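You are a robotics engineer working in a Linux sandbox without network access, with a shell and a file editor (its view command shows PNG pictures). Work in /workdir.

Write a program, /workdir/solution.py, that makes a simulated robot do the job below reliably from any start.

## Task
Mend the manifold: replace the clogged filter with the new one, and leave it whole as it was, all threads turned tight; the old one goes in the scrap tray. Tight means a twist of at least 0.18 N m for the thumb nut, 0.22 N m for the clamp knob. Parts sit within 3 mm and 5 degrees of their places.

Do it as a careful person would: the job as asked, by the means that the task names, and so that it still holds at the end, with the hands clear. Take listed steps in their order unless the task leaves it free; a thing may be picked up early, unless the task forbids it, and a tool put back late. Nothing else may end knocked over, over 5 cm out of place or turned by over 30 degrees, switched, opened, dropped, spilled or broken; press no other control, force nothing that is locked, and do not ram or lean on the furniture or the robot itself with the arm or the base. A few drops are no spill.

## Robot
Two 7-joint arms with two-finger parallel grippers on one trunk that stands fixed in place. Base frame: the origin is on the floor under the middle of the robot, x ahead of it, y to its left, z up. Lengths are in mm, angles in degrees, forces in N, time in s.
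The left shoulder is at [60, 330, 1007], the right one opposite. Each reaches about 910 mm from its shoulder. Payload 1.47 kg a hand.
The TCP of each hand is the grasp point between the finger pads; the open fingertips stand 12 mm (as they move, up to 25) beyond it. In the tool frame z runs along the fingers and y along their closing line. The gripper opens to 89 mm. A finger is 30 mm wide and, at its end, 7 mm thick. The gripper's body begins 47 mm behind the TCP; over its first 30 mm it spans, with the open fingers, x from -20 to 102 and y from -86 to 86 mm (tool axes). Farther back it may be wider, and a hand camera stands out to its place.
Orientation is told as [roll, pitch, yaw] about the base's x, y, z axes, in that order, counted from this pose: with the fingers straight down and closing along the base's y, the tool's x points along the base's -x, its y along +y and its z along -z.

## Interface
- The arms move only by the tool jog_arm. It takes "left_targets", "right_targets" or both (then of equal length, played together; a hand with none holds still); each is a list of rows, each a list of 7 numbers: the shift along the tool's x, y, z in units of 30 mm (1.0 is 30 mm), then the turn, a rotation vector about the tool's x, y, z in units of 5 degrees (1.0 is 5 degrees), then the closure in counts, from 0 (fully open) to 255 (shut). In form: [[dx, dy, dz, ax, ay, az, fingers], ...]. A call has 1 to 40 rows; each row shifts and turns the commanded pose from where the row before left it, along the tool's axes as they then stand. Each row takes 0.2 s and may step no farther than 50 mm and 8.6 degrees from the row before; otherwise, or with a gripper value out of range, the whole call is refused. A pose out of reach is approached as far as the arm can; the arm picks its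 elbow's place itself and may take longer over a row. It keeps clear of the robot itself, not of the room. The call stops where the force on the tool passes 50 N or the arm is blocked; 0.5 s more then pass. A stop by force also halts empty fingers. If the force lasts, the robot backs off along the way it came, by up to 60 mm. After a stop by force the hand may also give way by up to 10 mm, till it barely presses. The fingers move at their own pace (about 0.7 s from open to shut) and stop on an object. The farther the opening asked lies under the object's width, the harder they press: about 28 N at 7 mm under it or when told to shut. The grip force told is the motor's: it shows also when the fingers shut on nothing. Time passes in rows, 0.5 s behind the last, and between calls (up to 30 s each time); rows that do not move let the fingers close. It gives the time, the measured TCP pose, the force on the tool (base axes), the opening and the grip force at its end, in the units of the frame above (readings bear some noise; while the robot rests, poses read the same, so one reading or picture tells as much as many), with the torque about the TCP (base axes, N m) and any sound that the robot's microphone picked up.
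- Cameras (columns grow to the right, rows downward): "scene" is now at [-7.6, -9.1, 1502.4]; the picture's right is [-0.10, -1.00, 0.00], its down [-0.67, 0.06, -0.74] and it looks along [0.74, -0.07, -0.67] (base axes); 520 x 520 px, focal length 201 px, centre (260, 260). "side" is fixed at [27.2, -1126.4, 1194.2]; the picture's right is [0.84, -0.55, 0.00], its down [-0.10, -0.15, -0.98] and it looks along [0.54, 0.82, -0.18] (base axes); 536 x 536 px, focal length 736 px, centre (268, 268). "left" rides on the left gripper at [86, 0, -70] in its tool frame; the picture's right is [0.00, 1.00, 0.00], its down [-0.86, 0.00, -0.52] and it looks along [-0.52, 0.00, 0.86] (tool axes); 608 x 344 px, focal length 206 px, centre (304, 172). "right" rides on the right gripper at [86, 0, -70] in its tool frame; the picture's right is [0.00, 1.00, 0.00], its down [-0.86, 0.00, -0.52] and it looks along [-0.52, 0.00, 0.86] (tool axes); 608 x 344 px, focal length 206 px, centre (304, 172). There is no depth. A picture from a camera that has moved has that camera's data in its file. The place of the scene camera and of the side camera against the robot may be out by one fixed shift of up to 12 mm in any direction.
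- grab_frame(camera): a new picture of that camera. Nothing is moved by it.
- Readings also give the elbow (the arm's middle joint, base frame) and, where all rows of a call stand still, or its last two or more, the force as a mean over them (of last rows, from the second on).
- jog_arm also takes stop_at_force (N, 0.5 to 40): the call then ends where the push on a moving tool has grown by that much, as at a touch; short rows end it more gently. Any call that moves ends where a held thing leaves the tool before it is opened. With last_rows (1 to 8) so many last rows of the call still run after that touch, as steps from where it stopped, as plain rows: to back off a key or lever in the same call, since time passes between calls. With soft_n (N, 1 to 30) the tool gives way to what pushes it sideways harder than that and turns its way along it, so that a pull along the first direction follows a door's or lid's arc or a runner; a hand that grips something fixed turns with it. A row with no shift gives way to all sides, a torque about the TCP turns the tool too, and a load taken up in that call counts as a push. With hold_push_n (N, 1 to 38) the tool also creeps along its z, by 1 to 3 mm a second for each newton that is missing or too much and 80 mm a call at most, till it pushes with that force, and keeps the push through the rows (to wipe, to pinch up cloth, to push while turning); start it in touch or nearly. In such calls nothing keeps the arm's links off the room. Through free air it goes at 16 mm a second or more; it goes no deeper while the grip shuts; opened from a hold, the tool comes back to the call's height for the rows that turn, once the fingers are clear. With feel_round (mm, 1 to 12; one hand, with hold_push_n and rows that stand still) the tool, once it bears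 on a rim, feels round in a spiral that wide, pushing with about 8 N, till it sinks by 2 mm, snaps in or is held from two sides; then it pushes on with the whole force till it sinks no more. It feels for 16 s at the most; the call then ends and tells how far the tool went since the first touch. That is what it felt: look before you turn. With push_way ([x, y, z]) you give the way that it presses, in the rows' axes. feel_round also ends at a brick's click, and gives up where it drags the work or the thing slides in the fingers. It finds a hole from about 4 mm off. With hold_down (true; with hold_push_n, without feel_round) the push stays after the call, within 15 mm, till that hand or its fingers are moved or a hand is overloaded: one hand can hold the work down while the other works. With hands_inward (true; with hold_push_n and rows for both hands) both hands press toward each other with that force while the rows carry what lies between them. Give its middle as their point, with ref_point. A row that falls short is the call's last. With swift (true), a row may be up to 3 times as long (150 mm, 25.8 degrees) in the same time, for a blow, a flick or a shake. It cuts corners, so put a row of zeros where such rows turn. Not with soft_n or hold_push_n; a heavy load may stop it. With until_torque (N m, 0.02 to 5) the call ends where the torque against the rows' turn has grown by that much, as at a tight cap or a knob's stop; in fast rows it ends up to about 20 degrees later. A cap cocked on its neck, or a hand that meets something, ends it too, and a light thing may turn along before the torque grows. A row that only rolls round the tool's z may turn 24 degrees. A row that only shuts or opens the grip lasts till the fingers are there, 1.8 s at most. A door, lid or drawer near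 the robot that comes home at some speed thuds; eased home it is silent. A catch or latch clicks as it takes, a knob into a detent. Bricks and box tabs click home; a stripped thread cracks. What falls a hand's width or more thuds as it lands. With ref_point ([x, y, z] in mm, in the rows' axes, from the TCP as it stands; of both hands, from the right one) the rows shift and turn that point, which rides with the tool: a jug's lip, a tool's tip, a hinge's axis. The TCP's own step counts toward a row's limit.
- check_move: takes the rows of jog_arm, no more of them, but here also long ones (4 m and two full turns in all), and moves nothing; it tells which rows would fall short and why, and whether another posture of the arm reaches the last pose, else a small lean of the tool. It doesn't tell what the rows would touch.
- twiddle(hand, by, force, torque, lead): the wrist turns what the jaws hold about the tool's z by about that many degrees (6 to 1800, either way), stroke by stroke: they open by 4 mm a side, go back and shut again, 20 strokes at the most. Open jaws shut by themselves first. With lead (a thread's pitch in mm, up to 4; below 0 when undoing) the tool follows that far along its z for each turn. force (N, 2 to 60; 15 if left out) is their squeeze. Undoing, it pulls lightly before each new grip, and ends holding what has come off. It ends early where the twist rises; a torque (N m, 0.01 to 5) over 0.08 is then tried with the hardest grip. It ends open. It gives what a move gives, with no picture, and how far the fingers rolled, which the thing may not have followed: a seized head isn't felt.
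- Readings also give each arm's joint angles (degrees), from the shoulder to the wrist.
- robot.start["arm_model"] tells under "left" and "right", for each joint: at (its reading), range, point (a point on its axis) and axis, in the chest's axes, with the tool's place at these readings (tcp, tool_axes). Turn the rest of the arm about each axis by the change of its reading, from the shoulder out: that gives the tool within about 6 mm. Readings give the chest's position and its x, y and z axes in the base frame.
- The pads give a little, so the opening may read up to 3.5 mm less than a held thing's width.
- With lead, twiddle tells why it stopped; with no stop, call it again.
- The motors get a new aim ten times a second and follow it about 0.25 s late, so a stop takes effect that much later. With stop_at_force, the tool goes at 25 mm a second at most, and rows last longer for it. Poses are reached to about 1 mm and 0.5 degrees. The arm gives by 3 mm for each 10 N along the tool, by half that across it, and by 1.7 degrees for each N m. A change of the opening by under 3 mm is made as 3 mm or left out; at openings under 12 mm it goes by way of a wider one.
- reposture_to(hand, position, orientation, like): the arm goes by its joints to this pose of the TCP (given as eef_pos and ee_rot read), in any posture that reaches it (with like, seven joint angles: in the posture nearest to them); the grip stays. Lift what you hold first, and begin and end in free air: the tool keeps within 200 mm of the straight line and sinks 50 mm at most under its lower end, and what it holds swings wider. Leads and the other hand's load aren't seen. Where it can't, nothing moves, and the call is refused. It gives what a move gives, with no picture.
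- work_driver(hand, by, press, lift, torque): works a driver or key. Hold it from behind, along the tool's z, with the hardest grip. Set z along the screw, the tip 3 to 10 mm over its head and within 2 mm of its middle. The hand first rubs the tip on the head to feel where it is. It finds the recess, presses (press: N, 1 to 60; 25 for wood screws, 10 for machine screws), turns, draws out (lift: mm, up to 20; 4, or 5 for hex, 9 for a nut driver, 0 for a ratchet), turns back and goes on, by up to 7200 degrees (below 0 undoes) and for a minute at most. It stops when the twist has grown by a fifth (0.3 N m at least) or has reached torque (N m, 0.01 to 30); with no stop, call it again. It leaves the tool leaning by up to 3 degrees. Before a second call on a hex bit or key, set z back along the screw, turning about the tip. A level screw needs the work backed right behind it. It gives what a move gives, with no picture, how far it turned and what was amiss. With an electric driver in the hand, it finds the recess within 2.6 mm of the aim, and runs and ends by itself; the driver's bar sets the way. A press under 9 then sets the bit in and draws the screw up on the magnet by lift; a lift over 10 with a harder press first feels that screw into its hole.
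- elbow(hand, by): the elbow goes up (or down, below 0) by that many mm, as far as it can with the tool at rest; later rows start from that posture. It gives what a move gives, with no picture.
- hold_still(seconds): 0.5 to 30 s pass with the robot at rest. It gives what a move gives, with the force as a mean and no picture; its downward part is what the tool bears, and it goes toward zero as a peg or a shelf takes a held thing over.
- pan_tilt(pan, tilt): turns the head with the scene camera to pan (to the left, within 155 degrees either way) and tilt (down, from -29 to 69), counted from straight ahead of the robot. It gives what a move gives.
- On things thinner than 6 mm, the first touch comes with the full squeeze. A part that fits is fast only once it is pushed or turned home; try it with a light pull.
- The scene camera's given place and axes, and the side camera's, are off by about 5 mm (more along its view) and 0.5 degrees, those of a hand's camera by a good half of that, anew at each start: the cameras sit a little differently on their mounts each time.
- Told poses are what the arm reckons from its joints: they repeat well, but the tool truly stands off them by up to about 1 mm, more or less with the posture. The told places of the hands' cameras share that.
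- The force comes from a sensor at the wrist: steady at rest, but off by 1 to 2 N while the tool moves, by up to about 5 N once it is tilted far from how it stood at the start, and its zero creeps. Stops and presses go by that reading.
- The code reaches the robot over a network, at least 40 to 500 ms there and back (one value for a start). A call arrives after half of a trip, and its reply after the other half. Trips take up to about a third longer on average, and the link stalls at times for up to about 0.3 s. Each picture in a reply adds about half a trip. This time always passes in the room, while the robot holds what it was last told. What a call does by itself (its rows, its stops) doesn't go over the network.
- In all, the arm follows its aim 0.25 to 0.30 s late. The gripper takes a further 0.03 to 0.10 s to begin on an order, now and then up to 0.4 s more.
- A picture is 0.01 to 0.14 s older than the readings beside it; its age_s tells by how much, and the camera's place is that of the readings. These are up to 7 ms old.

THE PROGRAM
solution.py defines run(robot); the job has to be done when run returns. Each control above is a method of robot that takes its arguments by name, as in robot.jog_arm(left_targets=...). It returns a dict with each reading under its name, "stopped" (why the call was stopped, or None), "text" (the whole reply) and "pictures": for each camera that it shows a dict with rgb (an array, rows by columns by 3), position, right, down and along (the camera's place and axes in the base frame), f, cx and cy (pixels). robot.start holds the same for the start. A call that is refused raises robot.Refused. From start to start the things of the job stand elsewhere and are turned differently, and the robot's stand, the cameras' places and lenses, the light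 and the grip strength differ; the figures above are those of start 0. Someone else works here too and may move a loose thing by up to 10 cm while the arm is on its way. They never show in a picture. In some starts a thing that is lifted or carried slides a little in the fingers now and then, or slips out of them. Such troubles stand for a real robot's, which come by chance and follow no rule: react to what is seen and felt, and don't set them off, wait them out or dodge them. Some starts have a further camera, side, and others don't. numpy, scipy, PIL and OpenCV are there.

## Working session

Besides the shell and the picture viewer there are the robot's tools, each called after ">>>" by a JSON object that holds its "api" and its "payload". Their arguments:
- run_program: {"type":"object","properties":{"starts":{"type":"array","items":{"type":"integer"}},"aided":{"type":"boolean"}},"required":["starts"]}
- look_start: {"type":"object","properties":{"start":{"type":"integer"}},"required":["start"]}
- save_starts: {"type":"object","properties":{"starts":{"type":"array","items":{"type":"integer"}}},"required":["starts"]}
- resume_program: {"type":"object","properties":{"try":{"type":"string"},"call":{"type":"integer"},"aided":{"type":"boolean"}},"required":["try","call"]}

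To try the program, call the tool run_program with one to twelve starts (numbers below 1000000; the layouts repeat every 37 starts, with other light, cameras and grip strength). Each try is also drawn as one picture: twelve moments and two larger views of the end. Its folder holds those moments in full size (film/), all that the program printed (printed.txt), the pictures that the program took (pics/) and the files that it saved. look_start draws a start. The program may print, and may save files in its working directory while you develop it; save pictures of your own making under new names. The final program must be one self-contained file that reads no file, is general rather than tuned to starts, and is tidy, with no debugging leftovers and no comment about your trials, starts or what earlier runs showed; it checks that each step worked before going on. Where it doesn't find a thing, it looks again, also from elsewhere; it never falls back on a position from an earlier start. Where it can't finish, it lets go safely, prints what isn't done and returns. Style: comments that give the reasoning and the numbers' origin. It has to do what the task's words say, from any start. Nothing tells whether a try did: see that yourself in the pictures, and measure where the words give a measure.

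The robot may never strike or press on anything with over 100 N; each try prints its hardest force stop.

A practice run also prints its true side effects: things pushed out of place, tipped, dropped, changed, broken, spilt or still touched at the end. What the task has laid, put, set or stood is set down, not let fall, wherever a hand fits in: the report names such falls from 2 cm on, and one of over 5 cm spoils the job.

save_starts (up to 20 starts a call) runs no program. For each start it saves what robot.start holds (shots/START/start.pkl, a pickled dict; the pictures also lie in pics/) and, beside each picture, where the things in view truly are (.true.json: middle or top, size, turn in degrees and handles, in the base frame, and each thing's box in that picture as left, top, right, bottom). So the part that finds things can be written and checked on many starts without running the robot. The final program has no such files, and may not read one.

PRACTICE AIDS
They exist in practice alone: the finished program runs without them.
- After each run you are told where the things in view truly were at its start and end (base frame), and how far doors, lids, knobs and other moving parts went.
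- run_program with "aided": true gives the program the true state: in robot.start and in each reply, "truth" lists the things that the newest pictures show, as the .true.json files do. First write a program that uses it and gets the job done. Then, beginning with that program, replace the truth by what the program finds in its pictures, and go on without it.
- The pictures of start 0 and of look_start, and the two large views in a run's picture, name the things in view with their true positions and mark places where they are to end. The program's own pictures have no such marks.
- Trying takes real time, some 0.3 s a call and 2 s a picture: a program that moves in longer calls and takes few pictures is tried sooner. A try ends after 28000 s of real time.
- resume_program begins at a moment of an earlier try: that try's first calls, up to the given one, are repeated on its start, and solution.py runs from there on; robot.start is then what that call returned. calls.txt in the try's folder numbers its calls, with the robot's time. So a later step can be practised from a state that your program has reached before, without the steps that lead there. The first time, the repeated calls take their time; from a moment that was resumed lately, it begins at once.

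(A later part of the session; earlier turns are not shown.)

```bash
cd /workdir; cat src/a_head.py src/b_vision.py
```

```text
"""Mend the manifold: take its stack off the post, swap the filter, build it up again.

The stack is, from the top: clamp knob, fiber washer, bowl, thumb nut, end disc, filter.
Everything is found with the hand cameras and confirmed by touch or by a second look.
A part that has been moved or has slipped from the fingers is searched for and stood up again.
Lengths are in mm, angles in degrees, forces in N and torques in N m.
"""
from collections import namedtuple
from itertools import product

import cv2
import numpy as np
from scipy.optimize import least_squares
from scipy.spatial.transform import Rotation

UP = np.array([0.0, 0.0, 1.0])


class Trouble(Exception):
    """A step has failed and cannot be made good."""


class Mishap(Trouble):
    """A move has gone wrong, but the step may be tried again."""


class Dropped(Trouble):
    """The carried part has left the fingers."""

    def __init__(self, hand, part, place):
        super().__init__(f"the {part.name} slipped from the fingers")
        self.hand, self.part, self.place = hand, part, place


# ---------------------------------------------------------------------------------------
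# The parts. All are round, so a few measures taken from close pictures describe them.
#   seat:    height of the foot above the bench when the part is in its place
#   bite:    how far below its top the fingertips take it (flat parts: all but 0.5 mm)
#   rests:   the tilts at which it can lie on a level surface
#   rims:    its visible circles, as (radius, height, end face +1/-1/0, lies on the wall)
#   patches: its coloured rings, as (radius, height, end face or 0 for the wall, colour);
#            the first one's colour is what the part is searched for by
#   wall:    heights between which it has its full radius
Part = namedtuple("Part", "name radius height seat bite rests rims patches wall")


def ring(name, radius, bore, height, seat, bite, colour, band=None):
    """A part that is alike at both ends; band is the height of its coloured end rings."""
    rims = [(r, h, face, r == radius) for r in (radius, bore)
            for h, face in ((height, 1), (0, -1))]
    patches = [((radius + bore) / 2, h, face, colour) for h, face in ((height, 1), (0, -1))]
    if band:
        rims += [(radius, band, 0, True), (radius, height - band, 0, True)]
    inset = (band or height) / 2
    patches += [(radius, inset, 0, colour), (radius, height - inset, 0, colour)]
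    return Part(name, radius, height, seat, bite, (0, 90, 180), tuple(rims), tuple(patches), (0, height))


KNOB = Part("clamp knob", 19, 25, 142, 15, (0, 52, 90, 180),
            ((19, 25, 1, True), (19, 14, -1, True), (2.2, 25, 1, False), (8, 0, -1, False)),
            ((12, 25, 1, "black"), (0.6, 25, 1, "yellow"), (19, 20, 0, "black"),
             (14, 14, -1, "black"), (8, 3, 0, "black")), (14, 25))
# Seen from right above, the knob's black top shines grey.
KNOB_FROM_ABOVE = KNOB._replace(patches=((12, 25, 1, "dull"), (0.6, 25, 1, "yellow")))
BOWL = Part("filter bowl", 25.5, 94, 44, 32, (0, 90, 180),
            ((22.5, 94, 1, False), (3.1, 94, 1, False), (25.5, 90.5, 0, True),
             (25.5, 61, 0, True), (25.5, 30, 0, True), (25.5, 0, -1, True)),
            ((25.5, 38, 0, "green"), (25.5, 53, 0, "green"), (1, 94, 1, "black")), (0, 90))
WASHER = ring("fiber washer", 11, 3.3, 4, 138, 3.5, "red")
NUT = ring("thumb nut", 13, 5.2, 11, 114, 9, "brass")
DISC = ring("end disc", 16, 5.4, 6, 108, 5.5, "black")
OLD_FILTER = ring("clogged filter", 14, 10.4, 60, 48, 20, "beige", band=5)
NEW_FILTER = ring("new filter", 14, 10.4, 60, 48, 20, "blue", band=5)

COVERS = (KNOB, WASHER, BOWL, NUT, DISC)        # what lies over the filter, from the top
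STACK_TOP = KNOB.seat + KNOB.height
ROD_TOP = 155           # tip of the post above the bench
BLOCK_TOP = 42          # top of the block that the post stands on
THREAD = 6              # both threads run this far from their first turn to their seat
TIGHT = {NUT: 0.18, KNOB: 0.22}     # the twists that the task asks for
TRAY_SIZE = (150, 110)
TRAY_RIM, TRAY_FLOOR = 30, 4

# Where a part is: the middle of its foot, and the direction from there to its top.
Place = namedtuple("Place", "foot axis")


def unit(vector):
    return vector / np.linalg.norm(vector, axis=-1, keepdims=True)


def heading(angle):
    """The level direction at this angle from the base's x."""
    return np.array([np.cos(np.radians(angle)), np.sin(np.radians(angle)), 0.0])


def leaning(tilt, toward):
    """The direction that is tilted from the vertical by so much, toward this heading."""
    return np.cos(np.radians(tilt)) * UP + np.sin(np.radians(tilt)) * heading(toward)


def apart(a, b):
    """Distance of two points as seen from above."""
    return np.hypot(a[..., 0] - b[..., 0], a[..., 1] - b[..., 1])


def middle(part, place):
    return place.foot + place.axis * part.height / 2


def centred(part, point, axis):
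    """The place of a part whose middle is at this point."""
    return Place(point - axis * part.height / 2, axis)


def turned_over(part, place):
    """The place with the part's ends changed round and its widest stretch where it was."""
    return Place(place.foot + sum(part.wall) * place.axis, -place.axis)


def lowest(part, place):
    """The level of the part's lowest point."""
    return place.foot[2] + min(height * place.axis[2] - radius * np.hypot(*place.axis[:2])
                               for radius, height, _, _ in part.rims)


def laid_on(level, part, place):
    """The place, raised or lowered till the part touches this level."""
    return Place(place.foot + (level - lowest(part, place)) * UP, place.axis)


def stands(place):
    return place.axis[2] > 0.9999


def landing(part):
    """The height at which a part that is let down the post comes to rest."""
    return part.seat + THREAD * (part in TIGHT)


def is_tall(part):
    return part.height > 2 * part.radius


def is_ring(part):
    return part.wall == (0, part.height)


# ---------------------------------------------------------------------------------------
# Seeing

def ramp(value, low, high):
    return np.clip((value - low) / (high - low), 0, 1)


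def sample(image, pixels):
    """The image's values at a table of (column, row) places; 0 outside the picture."""
    return cv2.remap(image, np.float32(pixels), None, cv2.INTER_LINEAR)


class View:
    """A picture of a hand camera, with the edge and colour maps that parts are matched to."""

    def __init__(self, picture, hand):
        self.f = picture["f"]
        self.centre = np.array([picture["cx"], picture["cy"]]) - 0.5
        self.hand, self.p, self.R = hand, hand.p, hand.R
        self.mount(hand.camera_error)
        self.free = self.outside_hand(picture["rgb"].shape[:2])
        self.shows = []             # the loose parts that have been seen standing in it

        # The commonest hue is the bench's grey; dividing by it cancels light and colour cast.
        rgb = cv2.GaussianBlur(picture["rgb"].astype(np.float32), (0, 0), 0.7)
        usual = rgb[(self.free > 0) & (rgb.min(2) > 35)][::7]
        for _ in range(3):
            off = np.linalg.norm(unit(usual) - unit(np.median(usual, axis=0)), axis=1)
            usual = usual[off <= np.percentile(off, 70)]
        rgb /= np.median(usual, axis=0)
        self.rgb = rgb
        # Logarithms make edges and hues the same in light and shade; the 0.1 hides grain.
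        log = np.log(rgb + 0.1)
        dx = cv2.Sobel(log, cv2.CV_32F, 1, 0, ksize=1) / 2
        dy = cv2.Sobel(log, cv2.CV_32F, 0, 1, ksize=1) / 2
        xx, xy, yy = (dx * dx).sum(2), (dx * dy).sum(2), (dy * dy).sum(2)
        self.gradients = np.dstack([xx + yy, xx - yy, 2 * xy])

        red, blue = log[..., 0] - log[..., 1], log[..., 2] - log[..., 1]
        self.grey = rgb.mean(2)
        around = cv2.blur(self.grey * self.free, (81, 81)) / (cv2.blur(self.free, (81, 81)) + 1e-3)
        self.colours = {
            "red": ramp(red, 0.3, 0.55),
            "brass": ramp(-blue, 0.25, 0.5) * ramp(red, 0, 0.1) * ramp(-red, -0.6, -0.45),
            "beige": ramp(red - blue, 0.12, 0.25) * ramp(blue, -0.65, -0.45) * ramp(-red, -0.35, -0.25),
            "green": ramp(-blue, 0.12, 0.22) * ramp(-red, -0.12, -0.06),
            "blue": ramp(blue - red, 0.25, 0.55),
            "yellow": ramp(-blue, 0.08, 0.2) * ramp(-red, -0.6, -0.45),
            "dull": ramp(-self.grey, -1.2, -0.9) * ramp(-np.hypot(red, blue), -0.3, -0.15),
            "black": ramp(-self.grey / np.maximum(around, 0.5), -0.85, -0.65)
            * ramp(-np.hypot(red, blue), -0.35, -0.2),
        }

    def mount(self, error):
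        """Place the camera, given its shift and turn (six numbers) from the told mount."""
        axes = self.R @ self.hand.camera_axes
        self.eye = self.p + self.R @ self.hand.camera_at + axes @ error[:3]
        self.axes = axes @ Rotation.from_rotvec(error[3:], degrees=True).as_matrix()

    def project(self, points):
        seen = (points - self.eye) @ self.axes
        return seen[..., :2] / np.maximum(seen[..., 2:], 1) * self.f + self.centre

    def scale(self, point):
        """Pixels to the millimetre at this point."""
        return self.f / max((point - self.eye) @ self.axes[:, 2], 50)

    def outside_hand(self, shape):
        """1 where the picture shows the room; 0 on the palm, the fingers and what they hold."""
        inner, tip = self.hand.opening / 2, fingertip(self.hand.opening)
        finger = ((inner - 2, tip + 3), (inner + 10, tip + 3), (inner - 2, -25), (inner + 20, -15))
        linkage = ((inner, -15), (inner + 20, -15), (inner / 2 + 52, -45), (5, -45))
        pieces = [np.array([[x, side * y, z] for x in (-17, 17) for y, z in piece])
                  for side in (1, -1) for piece in (finger, linkage)]
        free = np.ones(shape, np.float32)
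        for corners in pieces + self.hand.load(spare=3):
            outline = self.project(self.p + corners @ self.R.T).astype(np.int32)
            cv2.fillConvexPoly(free, cv2.convexHull(outline), 0)
        free[-35:] = 0
        return free

    def from_above(self, image, xs, ys, z):
        """The image laid onto the level plane z, with rows along xs and columns along ys."""
        grid = np.stack([*np.meshgrid(xs, ys, indexing="ij"), np.full((len(xs), len(ys)), z)], -1)
        return sample(image, self.project(grid))


class Shape:
    """Points on the edges and patches of a part that one view can see at a given place."""

    def __init__(self, view, part, place):
        self.view = view
        foot, axis = place
        across = unit(np.cross(axis, view.eye - foot + [0.01, 0.02, 0]))
        turn = np.linspace(0, 2 * np.pi, 32, endpoint=False)[:, None]
        outward = np.cos(turn) * across + np.sin(turn) * np.cross(axis, across)

        def circle(radius, height, face, wall):
            points = foot + height * axis + radius * outward
            to_eye = unit(view.eye - points)
            seen = (face * to_eye @ axis > 0.15) | (wall & ((to_eye * outward).sum(1) > 0.15))
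            return points[seen], np.cross(axis, outward[seen])

        edges = [circle(*rim) for rim in part.rims]
        # The wall's two outlines lie where the sight lines graze it.
        toward = np.cross(across, axis)
        graze = min(part.radius / max((view.eye - foot) @ toward, 1e-3), 1)
        if graze < 1:
            heights = np.arange(part.wall[0] + 2, part.wall[1], 6)[:, None]
            for side in (1, -1):
                out = graze * toward + side * np.sqrt(1 - graze ** 2) * across
                edges.append((foot + part.radius * out + heights * axis, np.tile(axis, (len(heights), 1))))
        self.points, along = (np.concatenate(column) for column in zip(*edges))
        run = view.project(self.points + 0.1 * along) - view.project(self.points)
        normal = np.arctan2(run[:, 0], -run[:, 1])
        self.cos, self.sin = np.cos(2 * normal), np.sin(2 * normal)
        self.patches = [(circle(r, h, face, face == 0)[0][::2], colour)
                        for r, h, face, colour in part.patches]

    def edges(self, shifts):
        """For each shift and edge point: the squared gradient, and the part of it that lies
        across the edge less the part that lies along it."""
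        pixels = self.view.project(self.points + shifts[:, None])
        total, straight, slanted = np.moveaxis(sample(self.view.gradients, pixels), 2, 0)
        return total, straight * self.cos + slanted * self.sin

    def likeness(self, shifts):
        """0 to 1: edges run the right way, whatever their contrast, and the colours agree."""
        total, across = self.edges(shifts)
        outline = (across / (total + 0.03 ** 2)).mean(1)      # 0.03 a pixel is mere grain
        colours = [sample(self.view.colours[colour], self.view.project(points + shifts[:, None]))
                   for points, colour in self.patches if len(points)]
        return np.sqrt(np.maximum(outline, 0) * (np.hstack(colours).mean(1) if colours else 0))

    def sharpness(self, shifts):
        """Peaks where the model's edges lie exactly on the picture's."""
        total, across = self.edges(shifts)
        return np.sqrt(np.maximum(total + across, 0) / 2).mean(1)


def lattice(directions, span, step):
    """All shifts of up to span along one or two directions."""
    ticks = np.arange(-np.ceil(span / step), np.ceil(span / step) + 1) * step
    return np.stack(np.meshgrid(*[ticks] * len(directions)), -1).reshape(-1, len(directions)) @ directions


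LEVEL = np.eye(3)[:2]
# Grades of likeness. Clutter gets up to 0.5, or 0.65 if the part may lie any way round.
FAINT, SEEN, SURE, PLAIN = 0.45, 0.55, 0.62, 0.7


def ranked(results):
    """These (likeness, place) pairs with the best first."""
    return sorted(results, key=lambda result: -result[0])


def likeliest(results):
    return (ranked(results) or [(0, None)])[0]


def match(view, part, place, span, directions=LEVEL):
    """Slide the part about this place until it fits the picture; gives (likeness, place)."""
    # Search by pixels, or more coarsely where these would be too many for one table.
    pixel = max(1 / view.scale(middle(part, place)), span / 60)
    shifts = lattice(directions, span, 1.3 * pixel)
    foot = place.foot + shifts[Shape(view, part, place).likeness(shifts).argmax()]
    shape = Shape(view, part, Place(foot, place.axis))
    shifts = lattice(directions, 1.5 * pixel, 0.15 * pixel)
    shift = shifts[shape.sharpness(shifts).argmax()]
    return shape.likeness(shift[None])[0], Place(foot + shift, place.axis)


def fit(views, part, centre, span, level):
    """Find how a part lies, any way round, within span of centre; gives (likeness, place).
    The first view gives its direction, and a second one, if there is one, its distance."""
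    first = views[0]

    def settle(centre, axis, span, depth):
        ray = unit(centre - first.eye)
        side = unit(np.cross(ray, first.axes[:, 1]))
        across = np.array([side, np.cross(ray, side)])
        likeness, place = match(first, part, centred(part, centre, axis), span, across)
        for view in views[1:]:
            other, place = match(view, part, place, depth, unit(middle(part, place) - first.eye)[None])
            likeness = np.sqrt(likeness * other)
        return likeness, place

    def refine(guess):
        result = settle(middle(part, guess), guess.axis, 8, 8)
        for step in (12, 12, 6, 6, 3):
            centre, axis = middle(part, result[1]), result[1].axis
            frame = Rotation.align_vectors([axis], [UP])[0]
            axes = [axis] + [frame.apply(leaning(step, toward)) for toward in range(0, 360, 60)]
            result = likeliest(settle(centre, axis, 2, 3) for axis in axes)
        return result

    def lay(axis):
        """The best place on the bench for a part that points this way, by all views at once."""
        place = laid_on(level, part, centred(part, centre, axis))
        shifts = lattice(LEVEL, span, 1.5 / first.scale(centre))
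        likeness = np.prod([Shape(view, part, place).likeness(shifts) for view in views], 0)
        return likeness.max(), Place(place.foot + shifts[likeness.argmax()], axis)

    # Try all directions, 15 to 25 degrees apart, and more finely those in which it rests on
    # the bench. Refine the best of each kind with either end on top.
    ends = (1,) if is_ring(part) else (1, -1)
    axes = [leaning(tilt, toward) for tilt, count in ((0, 1), (25, 10), (52, 19), (90, 24))
            for toward in np.arange(count) * 360 / count]
    guesses = [likeliest(settle(centre, end * axis, span, 45) for axis in axes for end in ends)[1],
               likeliest(lay(leaning(tilt, toward)) for tilt in part.rests
                         for toward in range(0, 360, 8 if tilt % 180 else 360))[1]]
    guesses += [turned_over(part, guess) for guess in guesses if not is_ring(part)]
    likeness, place = likeliest(refine(guess) for guess in guesses)

    # Tilt and distance are seen poorly, so a way of resting on a level surface, and then one
    # on the bench at this level, is preferred if it fits nearly as well.
    axis = -place.axis if is_ring(part) and place.axis[2] < 0 else place.axis
    toward = np.degrees(np.arctan2(axis[1], axis[0]))
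    axis = max((leaning(tilt, toward) for tilt in part.rests), key=lambda rest: rest @ axis)
    resting = settle(middle(part, place), axis, 3, 3)
    ray = middle(part, resting[1]) - first.eye
    foot = resting[1].foot + ray / ray[2] * (level - lowest(part, resting[1]))
    matches = [match(view, part, Place(foot, axis), 2) for view in views]
    on_bench = np.prod([m[0] for m in matches]) ** (1 / len(views)), matches[0][1]
    return next(result for result in (on_bench, resting, (likeness, place)) if result[0] > likeness - 0.08)


def spots_of(view, part, xs, ys, z, allowed=lambda spot: True):
    """The most marked spots of the part's colour and size on the plane z, where allowed."""
    seen = view.from_above(view.colours[part.patches[0][3]] * view.free, xs, ys, z)
    size = part.radius / (xs[1] - xs[0])
    spot = cv2.GaussianBlur(seen, (0, 0), 0.6 * size) - cv2.GaussianBlur(seen, (0, 0), 1.6 * size)
    peak = (spot == cv2.dilate(spot, np.ones((2 * int(size) + 1,) * 2))) & (spot > 0.05)
    rows, columns = np.nonzero(peak)
    points = [np.array([xs[rows[k]], ys[columns[k]], z]) for k in np.argsort(-spot[peak])]
    return [point for point in points if allowed(point)][:6]


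def bench_height(views):
    """The level at which the bench's stains and scratches coincide in two views from above."""
    xs, ys = np.arange(450, 950, 4.0), np.arange(-380, 380, 4.0)
    marks = [np.clip(cv2.GaussianBlur(v.grey, (0, 0), 1.5) - cv2.GaussianBlur(v.grey, (0, 0), 4),
                     -0.01, 0.01) * cv2.erode(v.free, np.ones((15, 15))) for v in views]

    def agreement(z):
        a, b = (v.from_above(m, xs, ys, z) for v, m in zip(views, marks))
        # Lines that run from one camera to the other coincide at any level: take them out.
        a, b = (m - m.mean(1, keepdims=True) * (m != 0) for m in (a, b))
        # The cameras are not calibrated yet and may disagree by 8 mm in x.
        return max((np.roll(a, k, 0) * b).sum() for k in range(-2, 3)) / np.sqrt(
            (a * a).sum() * (b * b).sum() + 1e-12)

    return max(np.arange(600, 900, 4.0), key=agreement)


def strongest_line(evidence, xs, ys, length):
    """The stretch of this length, within 25 degrees of the y axis, with the most evidence.
    Gives its middle and the level normal that points away from the robot."""
    step = ys[1] - ys[0]
    rows, columns = np.indices(evidence.shape)
    best = -np.inf
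    for slope in np.tan(np.radians(np.arange(-25, 25.1, 0.5))):
        sheared = sample(evidence, np.dstack([columns, rows + slope * ys[columns] / step]))
        summed = cv2.blur(sheared, (int(length / step), 1), borderType=cv2.BORDER_CONSTANT)
        if summed.max() > best:
            best = summed.max()
            i, j = np.unravel_index(summed.argmax(), summed.shape)
            line = np.array([xs[i] + slope * ys[j], ys[j], 0]), unit(np.array([1, -slope, 0]))
    return line


def find_tray(views, xs, ys, level):
    """The middle of the red tray, or None. What is hidden counts neither for nor against."""
    step = xs[1] - xs[0]
    votes = sum(v.from_above((2 * v.colours["red"] - 1) * v.free, xs, ys, level + TRAY_RIM / 2)
                for v in views)
    u, w = np.meshgrid(*[np.arange(-96, 97, step)] * 2, indexing="ij")
    best, found = 0.3, None       # at least three tenths of it must show
    for angle in np.radians(np.arange(0, 180, 10)):
        box = ((abs(u * np.cos(angle) + w * np.sin(angle)) < TRAY_SIZE[0] / 2)
               & (abs(w * np.cos(angle) - u * np.sin(angle)) < TRAY_SIZE[1] / 2))
        cover = cv2.filter2D(votes, -1, np.float32(box / box.sum()), borderType=cv2.BORDER_CONSTANT)
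        if cover.max() > best:
            best = cover.max()
            i, j = np.nonzero(cover > 0.97 * best)
            found = np.array([xs[i].mean(), ys[j].mean(), level + TRAY_FLOOR])
    return found


def find_leaflet(views, post, ys):
    """The leaflet's foot is a step from grey to white behind the manifold."""
    xs = np.arange(post[0] + 70, post[0] + 500, 3.0)
    step = 0
    for view in views:
        light, shown = (view.from_above(m, xs, ys, post[2]) for m in (np.log(view.grey + 0.1), view.free))
        step += np.clip(light[6:] - light[:-6], -0.2, 0.2) * (shown[6:] * shown[:-6] > 0.99)
    return strongest_line(np.float32(step), xs[3:-3], ys, 420)


def find_edge(views, post, ys):
    """The bench's front edge is a thin line of bare wood before the manifold."""
    xs = np.arange(post[0] - 400, post[0] - 40, 3.0)
    wood = sum(view.from_above(np.clip(view.rgb[..., 0] - view.rgb[..., 2], 0, 0.4) * view.free,
                               xs, ys, post[2]) for view in views)
    return strongest_line(wood - cv2.blur(wood, (1, 11)), xs, ys, 900)
```

```bash
cd /workdir; cat src/c_hand.py src/d_bench.py
```

```text
# ---------------------------------------------------------------------------------------
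# Moving

# A pose of the tool. Its fingers always close along a level line: from straight down it is
# leant (camera side up, if positive) and then turned about the vertical.
Pose = namedtuple("Pose", "p yaw lean")
# A part in the fingers: its foot in the tool's axes, and the lean at which it is upright.
Held = namedtuple("Held", "part foot lean")
DOWN = np.diag([-1.0, 1.0, -1.0])

# The wrist's bearing is counted from the direction shoulder to tool. At 180 the camera is on
# the far side and the last joint in its middle; 45 to 315 keeps that joint off its stops.
BEARINGS = sorted(range(45, 316, 15), key=lambda bearing: abs(bearing - 180))
LEANS = (0, 10, 20, 30, 40)         # leaning draws the wrist back, and so adds to the reach
# Beyond these leans the gripper's body or the wrist comes down onto the bench.
LEAST_LEAN, MOST_LEAN = -30, 62
REACH = 645                         # shoulder to wrist; the arm's model is straight at 649
ELBOW_UP = [35, -7, -26, 102, -3, 85, -81]      # joint angles with the elbow over the shoulder


def attitude(yaw, lean):
    """The tool's axes, as columns."""
    return Rotation.from_euler("yz", [lean, yaw], degrees=True).as_matrix() @ DOWN


def upright_at(axis):
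    """The lean at which this direction, given in the tool's axes, points up."""
    return round(float(np.degrees(np.arctan2(axis[0], -axis[2]))), 1)


def between(a, b, share):
    return Pose(*(u + (v - u) * share for u, v in zip(a, b)))


def sweep(a, b):
    """How far the hand's outline moves between two poses; it lies about 115 mm out."""
    return np.linalg.norm(b.p - a.p) + 2 * np.hypot(b.yaw - a.yaw, b.lean - a.lean)


def raised(pose, by):
    return pose._replace(p=pose.p + by * UP)


def fingertip(opening):
    """How far the fingertips stand beyond the TCP: 12 mm when open and 25 at the most,
    as they swing on 55 mm links."""
    return np.sqrt(55 ** 2 - (opening / 2 - 8.9) ** 2) - 30


def way_to_put(part, upright):
    """The best way of resting that a held part can be brought to, as (its tilt, the lean)."""
    options = [(180, np.clip(upright, LEAST_LEAN, MOST_LEAN))]
    # Any part settles from 8 degrees off, and a flat one falls flat from 50 (it balances at 67);
    # it is let go at a small lean, lest the fingers' corners keep it high off the bench.
    flat = part.height < part.radius
    for tilt, sign, turn in product(part.rests, (1, -1), (0, 360, -360)):
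        exact = upright + sign * tilt + turn
        falls_flat = flat and tilt != 90
        lean = np.clip(exact, -20 if flat else LEAST_LEAN, 35 if falls_flat else MOST_LEAN)
        if abs(lean - exact) <= (50 if falls_flat else 8):
            options.append((tilt, lean))
    return min(options, key=lambda option: (option[0], abs(option[1])))


# Points on the outline of the gripper's body, the camera and the flange, in the tool's axes.
BODY = np.array([(x, y, -47) for x in np.linspace(-20, 102, 6) for y in np.linspace(-45, 45, 5)]
                + [(x, y, z) for x in (-50, 105) for y in (-45, -22, 0, 22, 45) for z in (-95, -140)])
RIM = np.array([heading(angle) for angle in range(0, 360, 45)])


class Hand:
    """One arm with its gripper and camera."""

    def __init__(self, robot, name):
        self.robot, self.name = robot, name
        self.side = 1 if name == "left" else -1
        self.shoulder = np.add(robot.start["chest position"], [60, 330 * self.side, 0])
        # It waits before its own shoulder, out of the other's way.
        self.home = Pose(self.shoulder + [390, 70 * self.side, 45], self.side * 180.0, 0.0)
        self.held, self.closure = None, 0.0
        self.cramped = False            # whether the arm has got into a posture of short reach
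        self.read(robot.start)
        self.take_stock(near=self.yaw_for(self.p, 180 + robot.start[name + "_joint angles"][6]))
        picture = robot.start["pictures"][name]
        self.camera_at = self.R.T @ (picture["position"] - self.p)
        self.camera_axes = self.R.T @ np.column_stack([picture[k] for k in ("right", "down", "along")])
        self.camera_error = np.zeros(6)

    def read(self, reply):
        self.p = np.array(reply[self.name + "_eef_pos"], float)
        self.R = Rotation.from_euler("xyz", reply[self.name + "_ee_rot"], degrees=True).as_matrix() @ DOWN
        self.opening = reply[self.name + "_opening"]
        self.force = np.array(reply[self.name + "_ft_force"], float)
        self.twist = reply[self.name + "_moment"][2]
        # A steep lean can turn the wrist over: joint 5 swings round and joint 6 bends back.
        joints = reply[self.name + "_joint angles"]
        self.cramped |= joints[5] < 0 and abs(joints[4]) > 90

    def take_stock(self, near=None):
        """Count on from the measured pose, as the robot does after a stop. Of the yaws that
        are whole turns apart, take the one in the wrist's range, or the one nearest to near."""
        self.aim_p, self.aim_R = self.p, self.R
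        near = self.yaw_for(self.p, 180) if near is None else near
        yaw = near + (np.degrees(np.arctan2(-self.R[0, 1], self.R[1, 1])) - near + 180) % 360 - 180
        self.pose = Pose(self.p, yaw, np.degrees(np.arctan2(self.R[2, 0], -self.R[2, 2])))

    def look(self):
        return View(self.robot.grab_frame(camera=self.name)["pictures"][self.name], self)

    # Poses

    def yaw_for(self, point, bearing):
        way = point - self.shoulder
        return np.degrees(np.arctan2(way[1], way[0])) + self.side * bearing

    def wrist(self, pose):
        """By the arm's model the wrist's middle lies 247 mm behind the TCP and 76 mm off the
        tool's axis; at full reach that is toward the shoulder."""
        z = attitude(pose.yaw, pose.lean)[:, 2]
        behind = pose.p - 247 * z
        return behind + 76 * unit(np.cross(z, np.cross(self.shoulder - behind, z)))

    def stretch(self, pose):
        return np.linalg.norm(self.wrist(pose) - self.shoulder)

    def reaches(self, pose):
        bearing = self.side * (pose.yaw - self.yaw_for(pose.p, 0))
        return 30 < bearing < 330 and self.stretch(pose) < REACH

    def above(self, pose, by):
        """The pose raised by so much, or as far as the arm reaches."""
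        while by > 0 and self.stretch(raised(pose, by)) > REACH - 1:
            by -= 3
        return raised(pose, max(by, 0))

    def aimed(self, point, distance, bearing, lean, aside=0):
        """The pose whose z axis points at this point from this distance."""
        yaw = self.yaw_for(point, bearing)
        return Pose(point - attitude(yaw, lean) @ [0, self.side * aside, distance], yaw, lean)

    def grasping(self, part, place, bearing, lean):
        """The pose for taking a part, with the middle of the bite between the fingertips."""
        upside_down = is_tall(part) and place.axis[2] < -0.3
        point = place.foot + place.axis * (part.bite / 2 if upside_down else part.height - part.bite / 2)
        depth = part.bite / 2 if stands(place) else max(part.bite / 2, 6)
        # The fingers stay 0.5 mm above what the part rests on. Where a leaning finger's lower
        # corner would not, they take it up to 9 mm nearer to that corner, and then less deeply.
        room = point[2] - lowest(part, place) - 0.5
        sin, cos = abs(np.sin(np.radians(lean))), np.cos(np.radians(lean))
        shift = np.clip(15 - (room - depth * cos) / sin, 0, 9) if lean else 0
        depth = min(depth, (room - (15 - shift) * sin) / cos)
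        yaw = self.yaw_for(point, bearing)
        in_tool = [-np.sign(lean) * shift, 0, fingertip(2 * part.radius) - depth]
        return Pose(point - attitude(yaw, lean) @ in_tool, yaw, lean)

    def can_lift(self, part, foot, lean, by):
        """Whether the arm reaches a part that stands here, and lifts it by so much."""
        grasp = self.grasping(part, Place(foot, UP), 180, lean)
        return max(self.stretch(grasp), self.stretch(raised(grasp, by))) < REACH - 3

    def carrying(self, foot, yaw):
        """The pose in which the held part stands upright with its foot at this point."""
        return Pose(foot - attitude(yaw, self.held.lean) @ self.held.foot, yaw, self.held.lean)

    def touching_down(self, spot, yaw, lean):
        """The pose in which the held part, or else a finger, comes down on this spot."""
        pose = Pose(np.zeros(3), yaw, lean)
        centre = middle(self.held.part, self.held_place(pose))
        return pose._replace(p=spot - [*centre[:2], self.tips(pose, self.opening)[:, 2].min()])

    def held_place(self, pose=None):
        """Where the held part is in this pose, or by the last reading."""
        p, R = (pose.p, attitude(pose.yaw, pose.lean)) if pose else (self.p, self.R)
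        return Place(p + R @ self.held.foot, R @ attitude(0, self.held.lean)[2])

    def load(self, spare=0):
        """What the fingers hold (one part or none), as points on its rims in the tool's axes."""
        if not self.held:
            return []
        part, foot, lean = self.held
        rims = [(radius + spare) * RIM + height * UP for radius, height, _, _ in part.rims]
        return [foot + np.vstack(rims) @ attitude(0, lean)]

    def tips(self, pose, opening):
        """Points, about 25 mm apart, on the outline of the fingers and of what they hold."""
        tip = fingertip(opening)
        fingers = [(x, side * (opening / 2 + y), z) for x in (-15, 0, 15) for side in (1, -1)
                   for y, z in ((0, tip), (8, tip), (16, 0), (28, -22), (42, -47))]
        return pose.p + np.vstack([fingers, *self.load()]) @ attitude(pose.yaw, pose.lean).T

    def body(self, pose):
        """Points on the outline of the rest of the hand, and under the wrist (55 mm thick)."""
        return np.vstack([pose.p + BODY @ attitude(pose.yaw, pose.lean).T,
                          self.wrist(pose) + 40 * RIM - 55 * UP])

    # Motions

    def play(self, steps, **options):
        """Run (shift, turn) steps in the tool's axes; True if nothing stopped them."""
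        rows = [[float(v) for v in (*(shift / 30), *(turn / 5), self.closure)] for shift, turn in steps]
        rows.append([0.0] * 6 + [self.closure])       # a still row lets the arm settle
        for first in range(0, len(rows), 40):
            reply = self.robot.jog_arm(**{self.name + "_targets": rows[first:first + 40]}, **options)
            self.read(reply)
            if reply["stopped"]:
                self.take_stock()
                break
        # The fingers are told to shut 9 mm too far, so without the part they close in.
        if self.held and (self.opening < 2 * self.held.part.radius - 5
                          or "left the tool" in (reply["stopped"] or "")):
            dropped, self.held = Dropped(self, self.held.part, self.held_place()), None
            raise dropped
        return not reply["stopped"]

    def take_posture(self):
        """Whatever the arm's posture is, bring its elbow up and its camera half way round."""
        pose = Pose(self.shoulder + [440, -50 * self.side, 95], self.side * 90.0, 0.0)
        try:
            self.read(self.robot.reposture_to(hand=self.name, position=pose.p.tolist(),
                                              orientation=[0, 0, pose.yaw], like=ELBOW_UP))
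            self.take_stock()
        except self.robot.Refused:
            pass                        # then the straight way has to do
        self.cramped = False
        self.go(pose)

    def go(self, pose, pace=35.0, touch=None, bound=False):
        """Move straight to the pose, by pace mm a row. With touch, stop at that force and
        return False. bound says that the hand holds something that is fixed."""
        start = self.pose._replace(p=self.aim_p)
        askew = Rotation.from_matrix(self.aim_R @ attitude(start.yaw, start.lean).T).as_rotvec()
        turn = np.hypot(pose.yaw - start.yaw, pose.lean - start.lean) + np.degrees(np.linalg.norm(askew))
        count = int(max(1, np.ceil(np.linalg.norm(pose.p - start.p) / pace), np.ceil(turn / 8)))
        steps = []
        for share in np.arange(1, count + 1) / count:
            p, yaw, lean = between(start, pose, share)
            R = Rotation.from_rotvec(askew * (1 - share)).as_matrix() @ attitude(yaw, lean)
            steps.append((self.aim_R.T @ (p - self.aim_p),
                          Rotation.from_matrix(self.aim_R.T @ R).as_rotvec(degrees=True)))
            self.aim_p, self.aim_R = p, R
        self.pose = pose
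        if not self.play(steps, **({"stop_at_force": touch} if touch else {})):
            if touch:
                return False
            raise Mishap(f"the {self.name} arm was stopped on its way")
        if not bound:
            if np.linalg.norm(self.p - pose.p) > 5:
                self.take_stock()
                self.cramped = True
                raise Mishap(f"the {self.name} arm fell short of a pose")
            # Rows are relative, so the reckoned aim drifts off the robot's own. Taking over
            # half of each miss removes the drift without chasing the 0.3 mm of scatter.
            miss = Rotation.from_matrix(self.R @ self.aim_R.T).as_rotvec()
            self.aim_p = (self.aim_p + self.p) / 2
            self.aim_R = Rotation.from_rotvec(miss / 2).as_matrix() @ self.aim_R
        return True

    def roll(self, by, rise=0.0, pace=23.9, **options):
        """Turn the upright tool about its axis (anticlockwise from above, if positive) by pace
        degrees a row, rising as it goes; True if nothing stopped it."""
        count = int(np.ceil(abs(by) / pace))
        self.aim_p = self.aim_p - rise * self.aim_R[:, 2]
        self.aim_R = self.aim_R @ Rotation.from_euler("z", -by, degrees=True).as_matrix()
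        self.pose = Pose(self.pose.p + rise * UP, self.pose.yaw + by, self.pose.lean)
        return self.play([(-rise / count * UP, -by / count * UP)] * count, **options)

    def open_to(self, opening):
        """Opening and counts are in line: 89.8 mm at 0, and 0.3545 mm less for each count."""
        self.held = None
        self.closure = float(np.clip((89.8 - opening) / 0.3545, 0, 255))
        self.play([])

    def grip(self, part, place):
        """Close on a part; True if the fingers stopped at its width."""
        self.open_to(2 * part.radius - 9)
        if abs(self.opening - 2 * part.radius) > 3:
            return False
        self.hold(part, place)
        return True

    def hold(self, part, place):
        """Note a part as held; closing has centred it between the fingers and laid it along them."""
        lean = upright_at(place.axis @ attitude(self.pose.yaw, self.pose.lean))
        centre = (middle(part, place) - self.p) @ self.R * [1, 0, 1]
        self.held = Held(part, centre - attitude(0, lean)[2] * part.height / 2, lean)

    def let_go(self, part, rise):
        self.open_to(2 * part.radius + 14)
        self.go(self.above(self.pose, rise), pace=10)


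# ---------------------------------------------------------------------------------------
# Keeping clear

class Bench:
    """What is known of the things on the bench, and the free ways between them."""

    def __init__(self, post, tray, leaflet, edge):
        self.post = post                            # where the post's axis meets the bench
        self.tray = tray                            # middle of the tray's floor
        self.leaflet, self.edge = leaflet, edge     # lines, each as (middle, normal)
        self.stack = {part: part.seat for part in (*COVERS, OLD_FILTER)}    # heights on the post
        self.loose = {}                             # places of the parts that lie elsewhere

    @property
    def level(self):
        return self.post[2]

    def on_post(self, height):
        return Place(self.post + height * UP, UP)

    def place_of(self, part):
        return self.on_post(self.stack[part]) if part in self.stack else self.loose[part]

    def is_stood(self, part):
        """Whether the part stands on the bare bench, where pictures measure it exactly."""
        place = self.loose.get(part)
        return place is not None and stands(place) and abs(place.foot[2] - self.level) < 0.5

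    def in_tray(self, part):
        place = self.place_of(part)
        return (apart(middle(part, place), self.tray) < TRAY_SIZE[1] / 2
                and lowest(part, place) < self.level + TRAY_RIM / 2)

    def forget(self, part):
        self.stack.pop(part, None)
        self.loose.pop(part, None)

    def note(self, part, place):
        self.forget(part)
        if apart(place.foot, self.post) < 3 and stands(place):
            # Pictures give heights to 3 mm; within that, a place where it can rest is meant.
            height = place.foot[2] - self.level
            rest = min(part.seat, landing(part), key=lambda rest: abs(rest - height))
            self.stack[part] = rest if abs(rest - height) < 3 else height
        else:
            self.loose[part] = place

    def presume(self, part, place):
        """Till it is seen again, a part is taken to be right under where it was held, and to
        stand unless it was tilted by over 60 degrees."""
        spot = middle(part, place)
        floor = self.tray[2] if apart(spot, self.tray) < TRAY_SIZE[1] / 2 else self.level
        place = centred(part, spot, UP if place.axis[2] > 0.5 else place.axis)
        self.note(part, self.on_post(landing(part)) if apart(spot, self.post) < 12
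                  else laid_on(floor, part, place))

    def likelier_end(self, part, place):
        """Pictures don't tell a ring's ends apart. Its top is taken to point as it did last;
        failing that, the way it has toppled; and failing that, up."""
        last = self.place_of(part)
        toppled = unit((middle(part, place) - middle(part, last)) * [1, 1, 0] + 0.01 * UP)
        if is_ring(part) and place.axis @ (last.axis + 0.5 * toppled + 0.2 * UP) < 0:
            return turned_over(part, place)
        return place

    def spots(self, view, part, near, span, height, allowed):
        """The allowed spots of the part's colour over the bench, within span of a point."""
        xs, ys = (np.arange(-span, span, 2.0) + c for c in near[:2])
        return spots_of(view, part, xs, ys, self.level + height, lambda spot: (
            self.leaflet_gap(spot) > 0 and self.edge_gap(spot) > -20 and allowed(spot)))

    def is_vacant(self, spot, but):
        return all(apart(spot, middle(part, place)) > part.radius + 5
                   for part, place in self.loose.items() if part is not but)

    def could_lie(self, part, place):
        """Whether a loose part can be here: not in another's place, nor sunk into the bench or
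        the manifold's block (63 mm square), nor up in the air, by more than pictures err."""
        centre, low = middle(part, place), lowest(part, place) - self.level
        under = np.append(centre[:2], self.level + low)
        return (self.is_vacant(centre, but=part) and self.leaflet_gap(centre) > 0
                and low > BLOCK_TOP * (apart(centre, self.post) < 48) - 7
                and (low < 7 or self.gap(under[None], but=part) < part.radius))

    def is_in_sight(self, spot, eye, but, over=0):
        """Whether the line to this spot clears all other things that are over this height."""
        line = np.linspace(spot, eye, 40)
        return self.gap(line[line[:, 2] > self.level + over], but) > 0

    def edge_gap(self, points):
        return (points - self.edge[0]) @ self.edge[1]

    def leaflet_gap(self, points):
        """The leaflet is 420 mm wide and 265 mm high, and leans back by 1 in 2."""
        at, normal = self.leaflet
        height, along = points[..., 2] - self.level, np.array([-normal[1], normal[0], 0])
        return np.maximum.reduce([0.9 * (0.5 * height - (points - at) @ normal),
                                  abs((points - at) @ along) - 215, height - 270])

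    def gap(self, points, but=None):
        """Distance of these points from the nearest thing on the bench."""
        # Upright cylinders as (middle of the top, radius): the manifold's plate, its block with
        # the ports, the post (thickened, lest it slip between the points), the tray, the parts.
        things = [(self.post + top * UP, radius) for top, radius in ((10, 82), (BLOCK_TOP, 60), (ROD_TOP, 14))]
        things.append((self.tray + (TRAY_RIM - TRAY_FLOOR) * UP, np.hypot(*TRAY_SIZE) / 2))
        for part in (*self.stack, *self.loose):
            if part is not but:
                foot, axis = self.place_of(part)
                upper = foot + part.radius * np.hypot(*axis[:2]) * UP
                things += [(upper + share * part.height * axis, part.radius) for share in (0, 0.5, 1)]
        tops, radii = (np.array(column) for column in zip(*things))
        gaps = np.maximum(apart(points[:, None], tops) - radii, points[:, 2:] - tops[:, 2])
        return min(gaps.min(), self.leaflet_gap(points).min())

    def clearance(self, hand, pose):
        """Distance of the hand in this pose, and of what it holds, from everything."""
        points = np.vstack([hand.tips(pose, hand.opening), hand.body(pose)])
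        return min(self.gap(points), points[:, 2].min() - self.level)

    def working_room(self, hand, pose, opening, part):
        """The same for a hand whose fingers are meant to be at the bench and at this part."""
        body = hand.body(pose)
        return min(self.gap(hand.tips(pose, opening), but=part), self.gap(body),
                   body[:, 2].min() - self.level)

    def watch(self, hand, pose, opening, part):
        """Gives a test of whether this pose still has its room, after later pictures may have
        shown something moved. A thing's place is seen to 3 mm, and 5 mm of room will do."""
        least = min(self.working_room(hand, pose, opening, part) - 3, 5)
        return lambda: self.working_room(hand, pose, opening, part) > least

    def clear_above(self, hand, pose, room):
        """The pose, raised till it has this much room or the arm's reach ends."""
        while self.clearance(hand, pose) < room and hand.reaches(raised(pose, 5)):
            pose = raised(pose, 5)
        return pose

    def route(self, hand, goal):
        """Poses that lead up, across and down to the goal, no higher than need be; or None."""
        start = hand.pose
        limit = max(REACH + 2, hand.stretch(start) + 1)

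        def climb(pose, level):
            """Straight up as far as the arm reaches, then on up while drawing in."""
            straight = hand.above(pose, level - pose.p[2])
            top = raised(straight, max(level - straight.p[2], 0))
            for _ in range(60):
                if hand.stretch(top) > REACH:
                    top = top._replace(p=top.p + 3 * unit((hand.shoulder - top.p) * [1, 1, 0]))
            return [straight, top]

        def is_free(way, slack):
            path = (between(a, b, share) for a, b in zip(way, way[1:])
                    for share in np.linspace(0, 1, int(sweep(a, b) / 10) + 2))
            # At speed the arm strays by some 10 mm from its line; near the ends it does not.
            return all(hand.stretch(pose) < limit and self.clearance(hand, pose) + slack
                       > min(20, 5 + 0.2 * min(sweep(pose, way[0]), sweep(pose, way[-1])))
                       for pose in path)

        least = min(start.p[2], goal.p[2])
        if not hand.held and apart(start.p, goal.p) > 80:
            # An empty hand goes over the tallest part, wherever that may have been moved.
            least = max(least, self.level + BOWL.height + 40)
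        for slack, level in product((0, 8, 15), np.arange(least, max(least, self.level + 350) + 1, 5)):
            way = climb(start, level) + climb(goal, level)[::-1]
            if is_free(way, slack):
                return way + [goal]
        return None

    def free_spots(self, part, cost):
        """Spots for this part, ordered by the given cost and by their want of room."""
        xs, ys = np.arange(-200, 200, 10.0), np.arange(-500, 500, 10.0)
        spots = self.post + np.stack(np.meshgrid(xs, ys, [0]), -1).reshape(-1, 3)
        # The hand's body sweeps 112 mm round a part and its fingers 55 mm; the body clears
        # whatever is lower than 60 mm. A part that rolls should stay on the bench.
        gaps = [apart(spots, self.post) - 150, apart(spots, self.tray) - 150,
                self.leaflet_gap(spots) - 110, self.edge_gap(spots) - 95]
        for other, place in self.loose.items():
            tallest = max(part.height, other.height)
            room = 145 if tallest > 60 else 100 if tallest > 30 else 80
            gaps.append(apart(spots, middle(other, place)) - room)
        return spots[np.argsort(cost(spots) - 30 * np.minimum(np.min(gaps, 0), 0))]
```

```bash
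cd /workdir; cat src/e_scout.py
```

```text
# ---------------------------------------------------------------------------------------
# Finding

class Scout:
    """Moves the hands about the bench and finds things with their cameras."""

    def __init__(self, robot):
        self.hands = [Hand(robot, "left"), Hand(robot, "right")]
        self.main = None                # the hand that works at the post
        self.bench = None

    def nearest(self, point):
        return sorted(self.hands, key=lambda hand: apart(hand.shoulder, point))

    def follow_route(self, hand, goal):
        if hand.cramped and not hand.held:
            # Back away as far as the arm still goes, and unwind it high above the bench.
            for pose in self.bench.route(hand, hand.pose._replace(p=hand.home.p)) or []:
                hand.go(pose, bound=True)
            hand.take_posture()
        route = self.bench.route(hand, goal)
        if route is None:
            raise Mishap(f"there is no free way for the {hand.name} hand")
        for pose in route:
            if sweep(hand.pose, pose) > 0.01:
                # Near the bench a part goes slowly, so that it stays upright if it slips.
                slow = hand.held and max(hand.pose.p[2], pose.p[2]) < self.bench.level + 170
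                hand.go(pose, pace=18 if slow else 35)

    def send_home(self, hand):
        if sweep(hand.pose, hand.home) > 10:
            self.follow_route(hand, hand.home)

    def travel(self, hand, goal):
        """Only one hand is over the bench at a time."""
        for other in self.hands:
            if other is not hand:
                self.send_home(other)
        self.follow_route(hand, goal)

    def look(self, hand):
        """Take a picture, and note from it where the loose parts stand now."""
        view = hand.look()
        view.shows = [part for part in list(self.bench.loose)
                      if self.bench.is_stood(part) and self.find(view, part)]
        return view

    def view_of(self, hands, point, distance, bearings=BEARINGS, leans=LEANS, aside=0, part=None):
        """A picture with this point ahead of the fingers, from farther off where there is no
        room; None if none of these hands gets there. If a part is to be seen there, then
        from where no tall thing hides it, if that can be."""
        bench = self.bench
        for wanted, more, hand, lean, bearing in product((part, None), (0, 50, 110), hands, leans, bearings):
            pose = hand.aimed(point, distance + more, bearing, lean, aside)
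            eye = pose.p + attitude(pose.yaw, lean) @ hand.camera_at
            if (hand.reaches(pose) and bench.clearance(hand, pose) >= 8
                    and (wanted is None or bench.is_in_sight(point, eye, but=part, over=BLOCK_TOP))):
                self.travel(hand, pose)
                return self.look(hand)
        return None

    def survey(self):
        """Look down from high up with both hands and find the manifold and what lies about."""
        for hand in self.hands:
            hand.open_to(6)             # shut fingers hide least of the picture
            hand.take_posture()
        views, level = [], None
        xs, ys = np.arange(350, 1000, 3.0), np.arange(-650, 650, 3.0)
        for ahead, inward in ((630, 70), (550, 150), (590, -30)):
            for hand in self.hands:
                # At a lean of 31 degrees the camera looks straight down.
                hand.go(Pose(hand.shoulder + [ahead, -inward * hand.side, 65], hand.side * 180.0, 31.0))
                views.append(hand.look())
            level = level or bench_height(views)
            found = {part: likeliest(match(view, part, Place(np.append(spot[:2], foot), UP), 20)
                                     for view in views
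                                     for spot in spots_of(view, part, xs, ys, foot + part.height))
                     for part, foot in ((KNOB, level + KNOB.seat), (NEW_FILTER, level))}
            tray = find_tray(views, xs, ys, level)
            missing = [part.name for part in found if found[part][0] < SEEN]
            missing += ["scrap tray"] * (tray is None)
            if not missing:
                break
        else:
            raise Trouble("could not find the " + " or the ".join(missing))
        post = found[KNOB][1].foot - KNOB.seat * UP
        self.bench = Bench(post, tray, find_leaflet(views, post, ys), find_edge(views, post, ys))
        self.bench.note(NEW_FILTER, found[NEW_FILTER][1])
        self.main = self.nearest(post)[0]
        for hand in self.nearest(post):
            self.calibrate(hand)

    def calibrate(self, hand):
        """Find the camera's true mount by looking at the knob from several sides.

        The told mount is off by several mm, and the parts go onto the post with 0.4 mm of
        play. For the main hand this also gives the post's place as that arm reckons it."""
        bench, is_main = self.bench, hand is self.main
        hand.open_to(62)
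        # (distance, bearing, leans, aside): the views off to the sides show the camera's
        # error along its axis; those round the upright tool show the rest.
        plan = [(110, 180, (25, 35, 45), 0), (60, 180, (15, 35, 45), -45), (60, 180, (15, 35, 45), 45)]
        plan += [(32, bearing, (0,), 0) for bearing in (300, 180, 60) if is_main]
        guess, doubt = bench.on_post(STACK_TOP).foot, np.full(3, 10.0 if is_main else 1.0)
        sights = []

        def misfit(x):
            misses = []
            for view, pixel in sights:
                view.mount(x[3:])
                misses += list((view.project(x[:3]) - pixel) / 0.25)
            # The mount is told to about 2 mm (5 along the view) and 0.3 degrees.
            return [*misses, *((x[:3] - guess) / doubt), *(x[3:] / [2, 2, 5, 0.3, 0.3, 0.3])]

        def solve():
            """Adopt the best fit, unless something misses by over six times its scatter."""
            x = least_squares(misfit, np.append(guess, hand.camera_error)).x
            if np.abs(misfit(x)).max() > 6:
                return False
            hand.camera_error = x[3:]
            if is_main:
                bench.post = x[:3] - STACK_TOP * UP
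            return True

        for distance, bearing, leans, aside in plan:
            for turn in (0, -15, 15):
                view = self.view_of([hand], bench.on_post(STACK_TOP).foot, distance, [bearing + turn], leans, aside)
                likeness, place = match(view, KNOB_FROM_ABOVE, bench.on_post(KNOB.seat), 25) if view else (0, None)
                if likeness > SURE:
                    sights.append((view, view.project(place.foot + KNOB.height * UP)))
                    if solve():
                        break
                    sights.pop()
        if not is_main:
            return
        if len(sights) < len(plan) - 1:
            raise Trouble("could not measure where the post stands")

        # Pictures give the height to a millimetre or two; the washer needs better, so feel it.
        hand.open_to(14)
        above = hand.aimed(bench.on_post(STACK_TOP).foot, fingertip(14) + 7, 60, 0)
        hand.go(above)
        if hand.go(raised(above, -14), pace=0.7, touch=3):
            raise Trouble("the clamp knob is not where it was seen")
        guess[2], doubt[2] = hand.p[2] - fingertip(hand.opening), 0.1
        hand.go(above)
        if not solve():
            raise Trouble("the pictures of the manifold disagree with each other")
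        bench.loose[NEW_FILTER].foot[2] = bench.level
        bench.tray[2] = bench.level + TRAY_FLOOR

    def find(self, view, part):
        """Whether a loose part shows upright, at its last place or moved; notes where."""
        bench, last = self.bench, self.bench.loose[part]
        there, place = match(view, part, last, 8)
        likeness = there
        if there < SEEN:
            # Someone may have moved it by 100 mm. Or else it is merely hidden, so nothing is
            # taken for it that could be a bit of another thing, such as a red port cap.
            spots = bench.spots(view, part, last.foot, 130, part.patches[0][1],
                                lambda spot: bench.is_in_sight(spot, view.eye, but=part))
            results = (match(view, part, Place(np.append(spot[:2], bench.level), UP), 12 + part.radius)
                       for spot in spots)
            likeness, place = likeliest(r for r in results if bench.is_vacant(r[1].foot, but=part))
        if likeness > SURE:
            bench.note(part, place)
        return there > SEEN or likeness > SURE

    def sight(self, part):
        """Whether a loose part still stands at or near its last place."""
        centre = middle(part, self.bench.loose[part])
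        view = self.view_of(self.nearest(centre), centre, 150, leans=LEANS[1:], part=part)
        return view is not None and part in view.shows

    def seen_on_post(self, view, part):
        span = (ROD_TOP - part.seat) / 2 + 3
        return match(view, part, self.bench.on_post((ROD_TOP + part.seat) / 2), span, UP[None])

    def suspects(self, part):
        """Points at which a lost part may be: its last place, and then whatever looks like
        it in pictures from farther and farther round."""
        bench = self.bench
        last = middle(part, bench.place_of(part))
        yield last
        below = np.append(last[:2], bench.level)
        outlooks = [(below, BEARINGS)]
        outlooks += [(below + reach * heading(angle), BEARINGS[turn:])
                     for reach, turn in ((110, 0), (260, 5)) for angle in (0, 90, 180, 270)]
        for point, bearings in outlooks:
            view = self.view_of(self.nearest(point), point, 200, bearings, LEANS[1:])
            if view:
                spots = bench.spots(view, part, point, 350, (part.radius + part.height / 2) / 2,
                                    lambda spot: bench.is_vacant(spot, but=part))
                results = [fit([view], part, spot, 10 + part.height / 3, bench.level) for spot in spots]
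                results.append(self.seen_on_post(view, part))
                for likeness, place in ranked(results):
                    if likeness > 0.4:
                        yield middle(part, place)

    def examine(self, part, centre):
        """Look at this point from two sides; gives (likeness, place) of the part there."""
        views = []
        for side in (-1, 1):
            bearings = sorted(BEARINGS, key=lambda bearing: abs(bearing - 180 - 45 * side))[:5]
            views.append(self.view_of(self.nearest(centre), centre, 45 + part.height / 2,
                                      bearings, aside=35 * side, part=part))
        if None in views:
            return 0, None
        likeness, place = fit(views, part, centre, 15 + part.height / 4, self.bench.level)
        likeness *= self.bench.could_lie(part, place)
        # On the post a part has but one way to move, which makes that match the surer one.
        (first, upper), (second, lower) = (self.seen_on_post(view, part) for view in views)
        threaded = np.sqrt(first * second)
        if abs(upper.foot[2] - lower.foot[2]) < 4 and threaded > max(likeness - 0.1, FAINT):
            return max(threaded, likeness), Place((upper.foot + lower.foot) / 2, UP)
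        return likeness, place

    def locate(self, part, trusting=True):
        """Find a part that is not where it should be, whichever way it lies, and note that.
        If trusting, a faint likeness will do where there is no better."""
        for hand in self.hands:
            hand.open_to(70)
        tried, best = [], (FAINT if trusting else SURE, None)
        for centre in self.suspects(part):
            if all(np.linalg.norm(centre - other) > 12 for other in tried):
                tried.append(centre)
                best = likeliest([best, self.examine(part, centre)])
                if best[0] > PLAIN:
                    break
        if best[1] is None:
            raise Trouble(f"could not find the {part.name}")
        self.bench.note(part, self.bench.likelier_end(part, best[1]))
```

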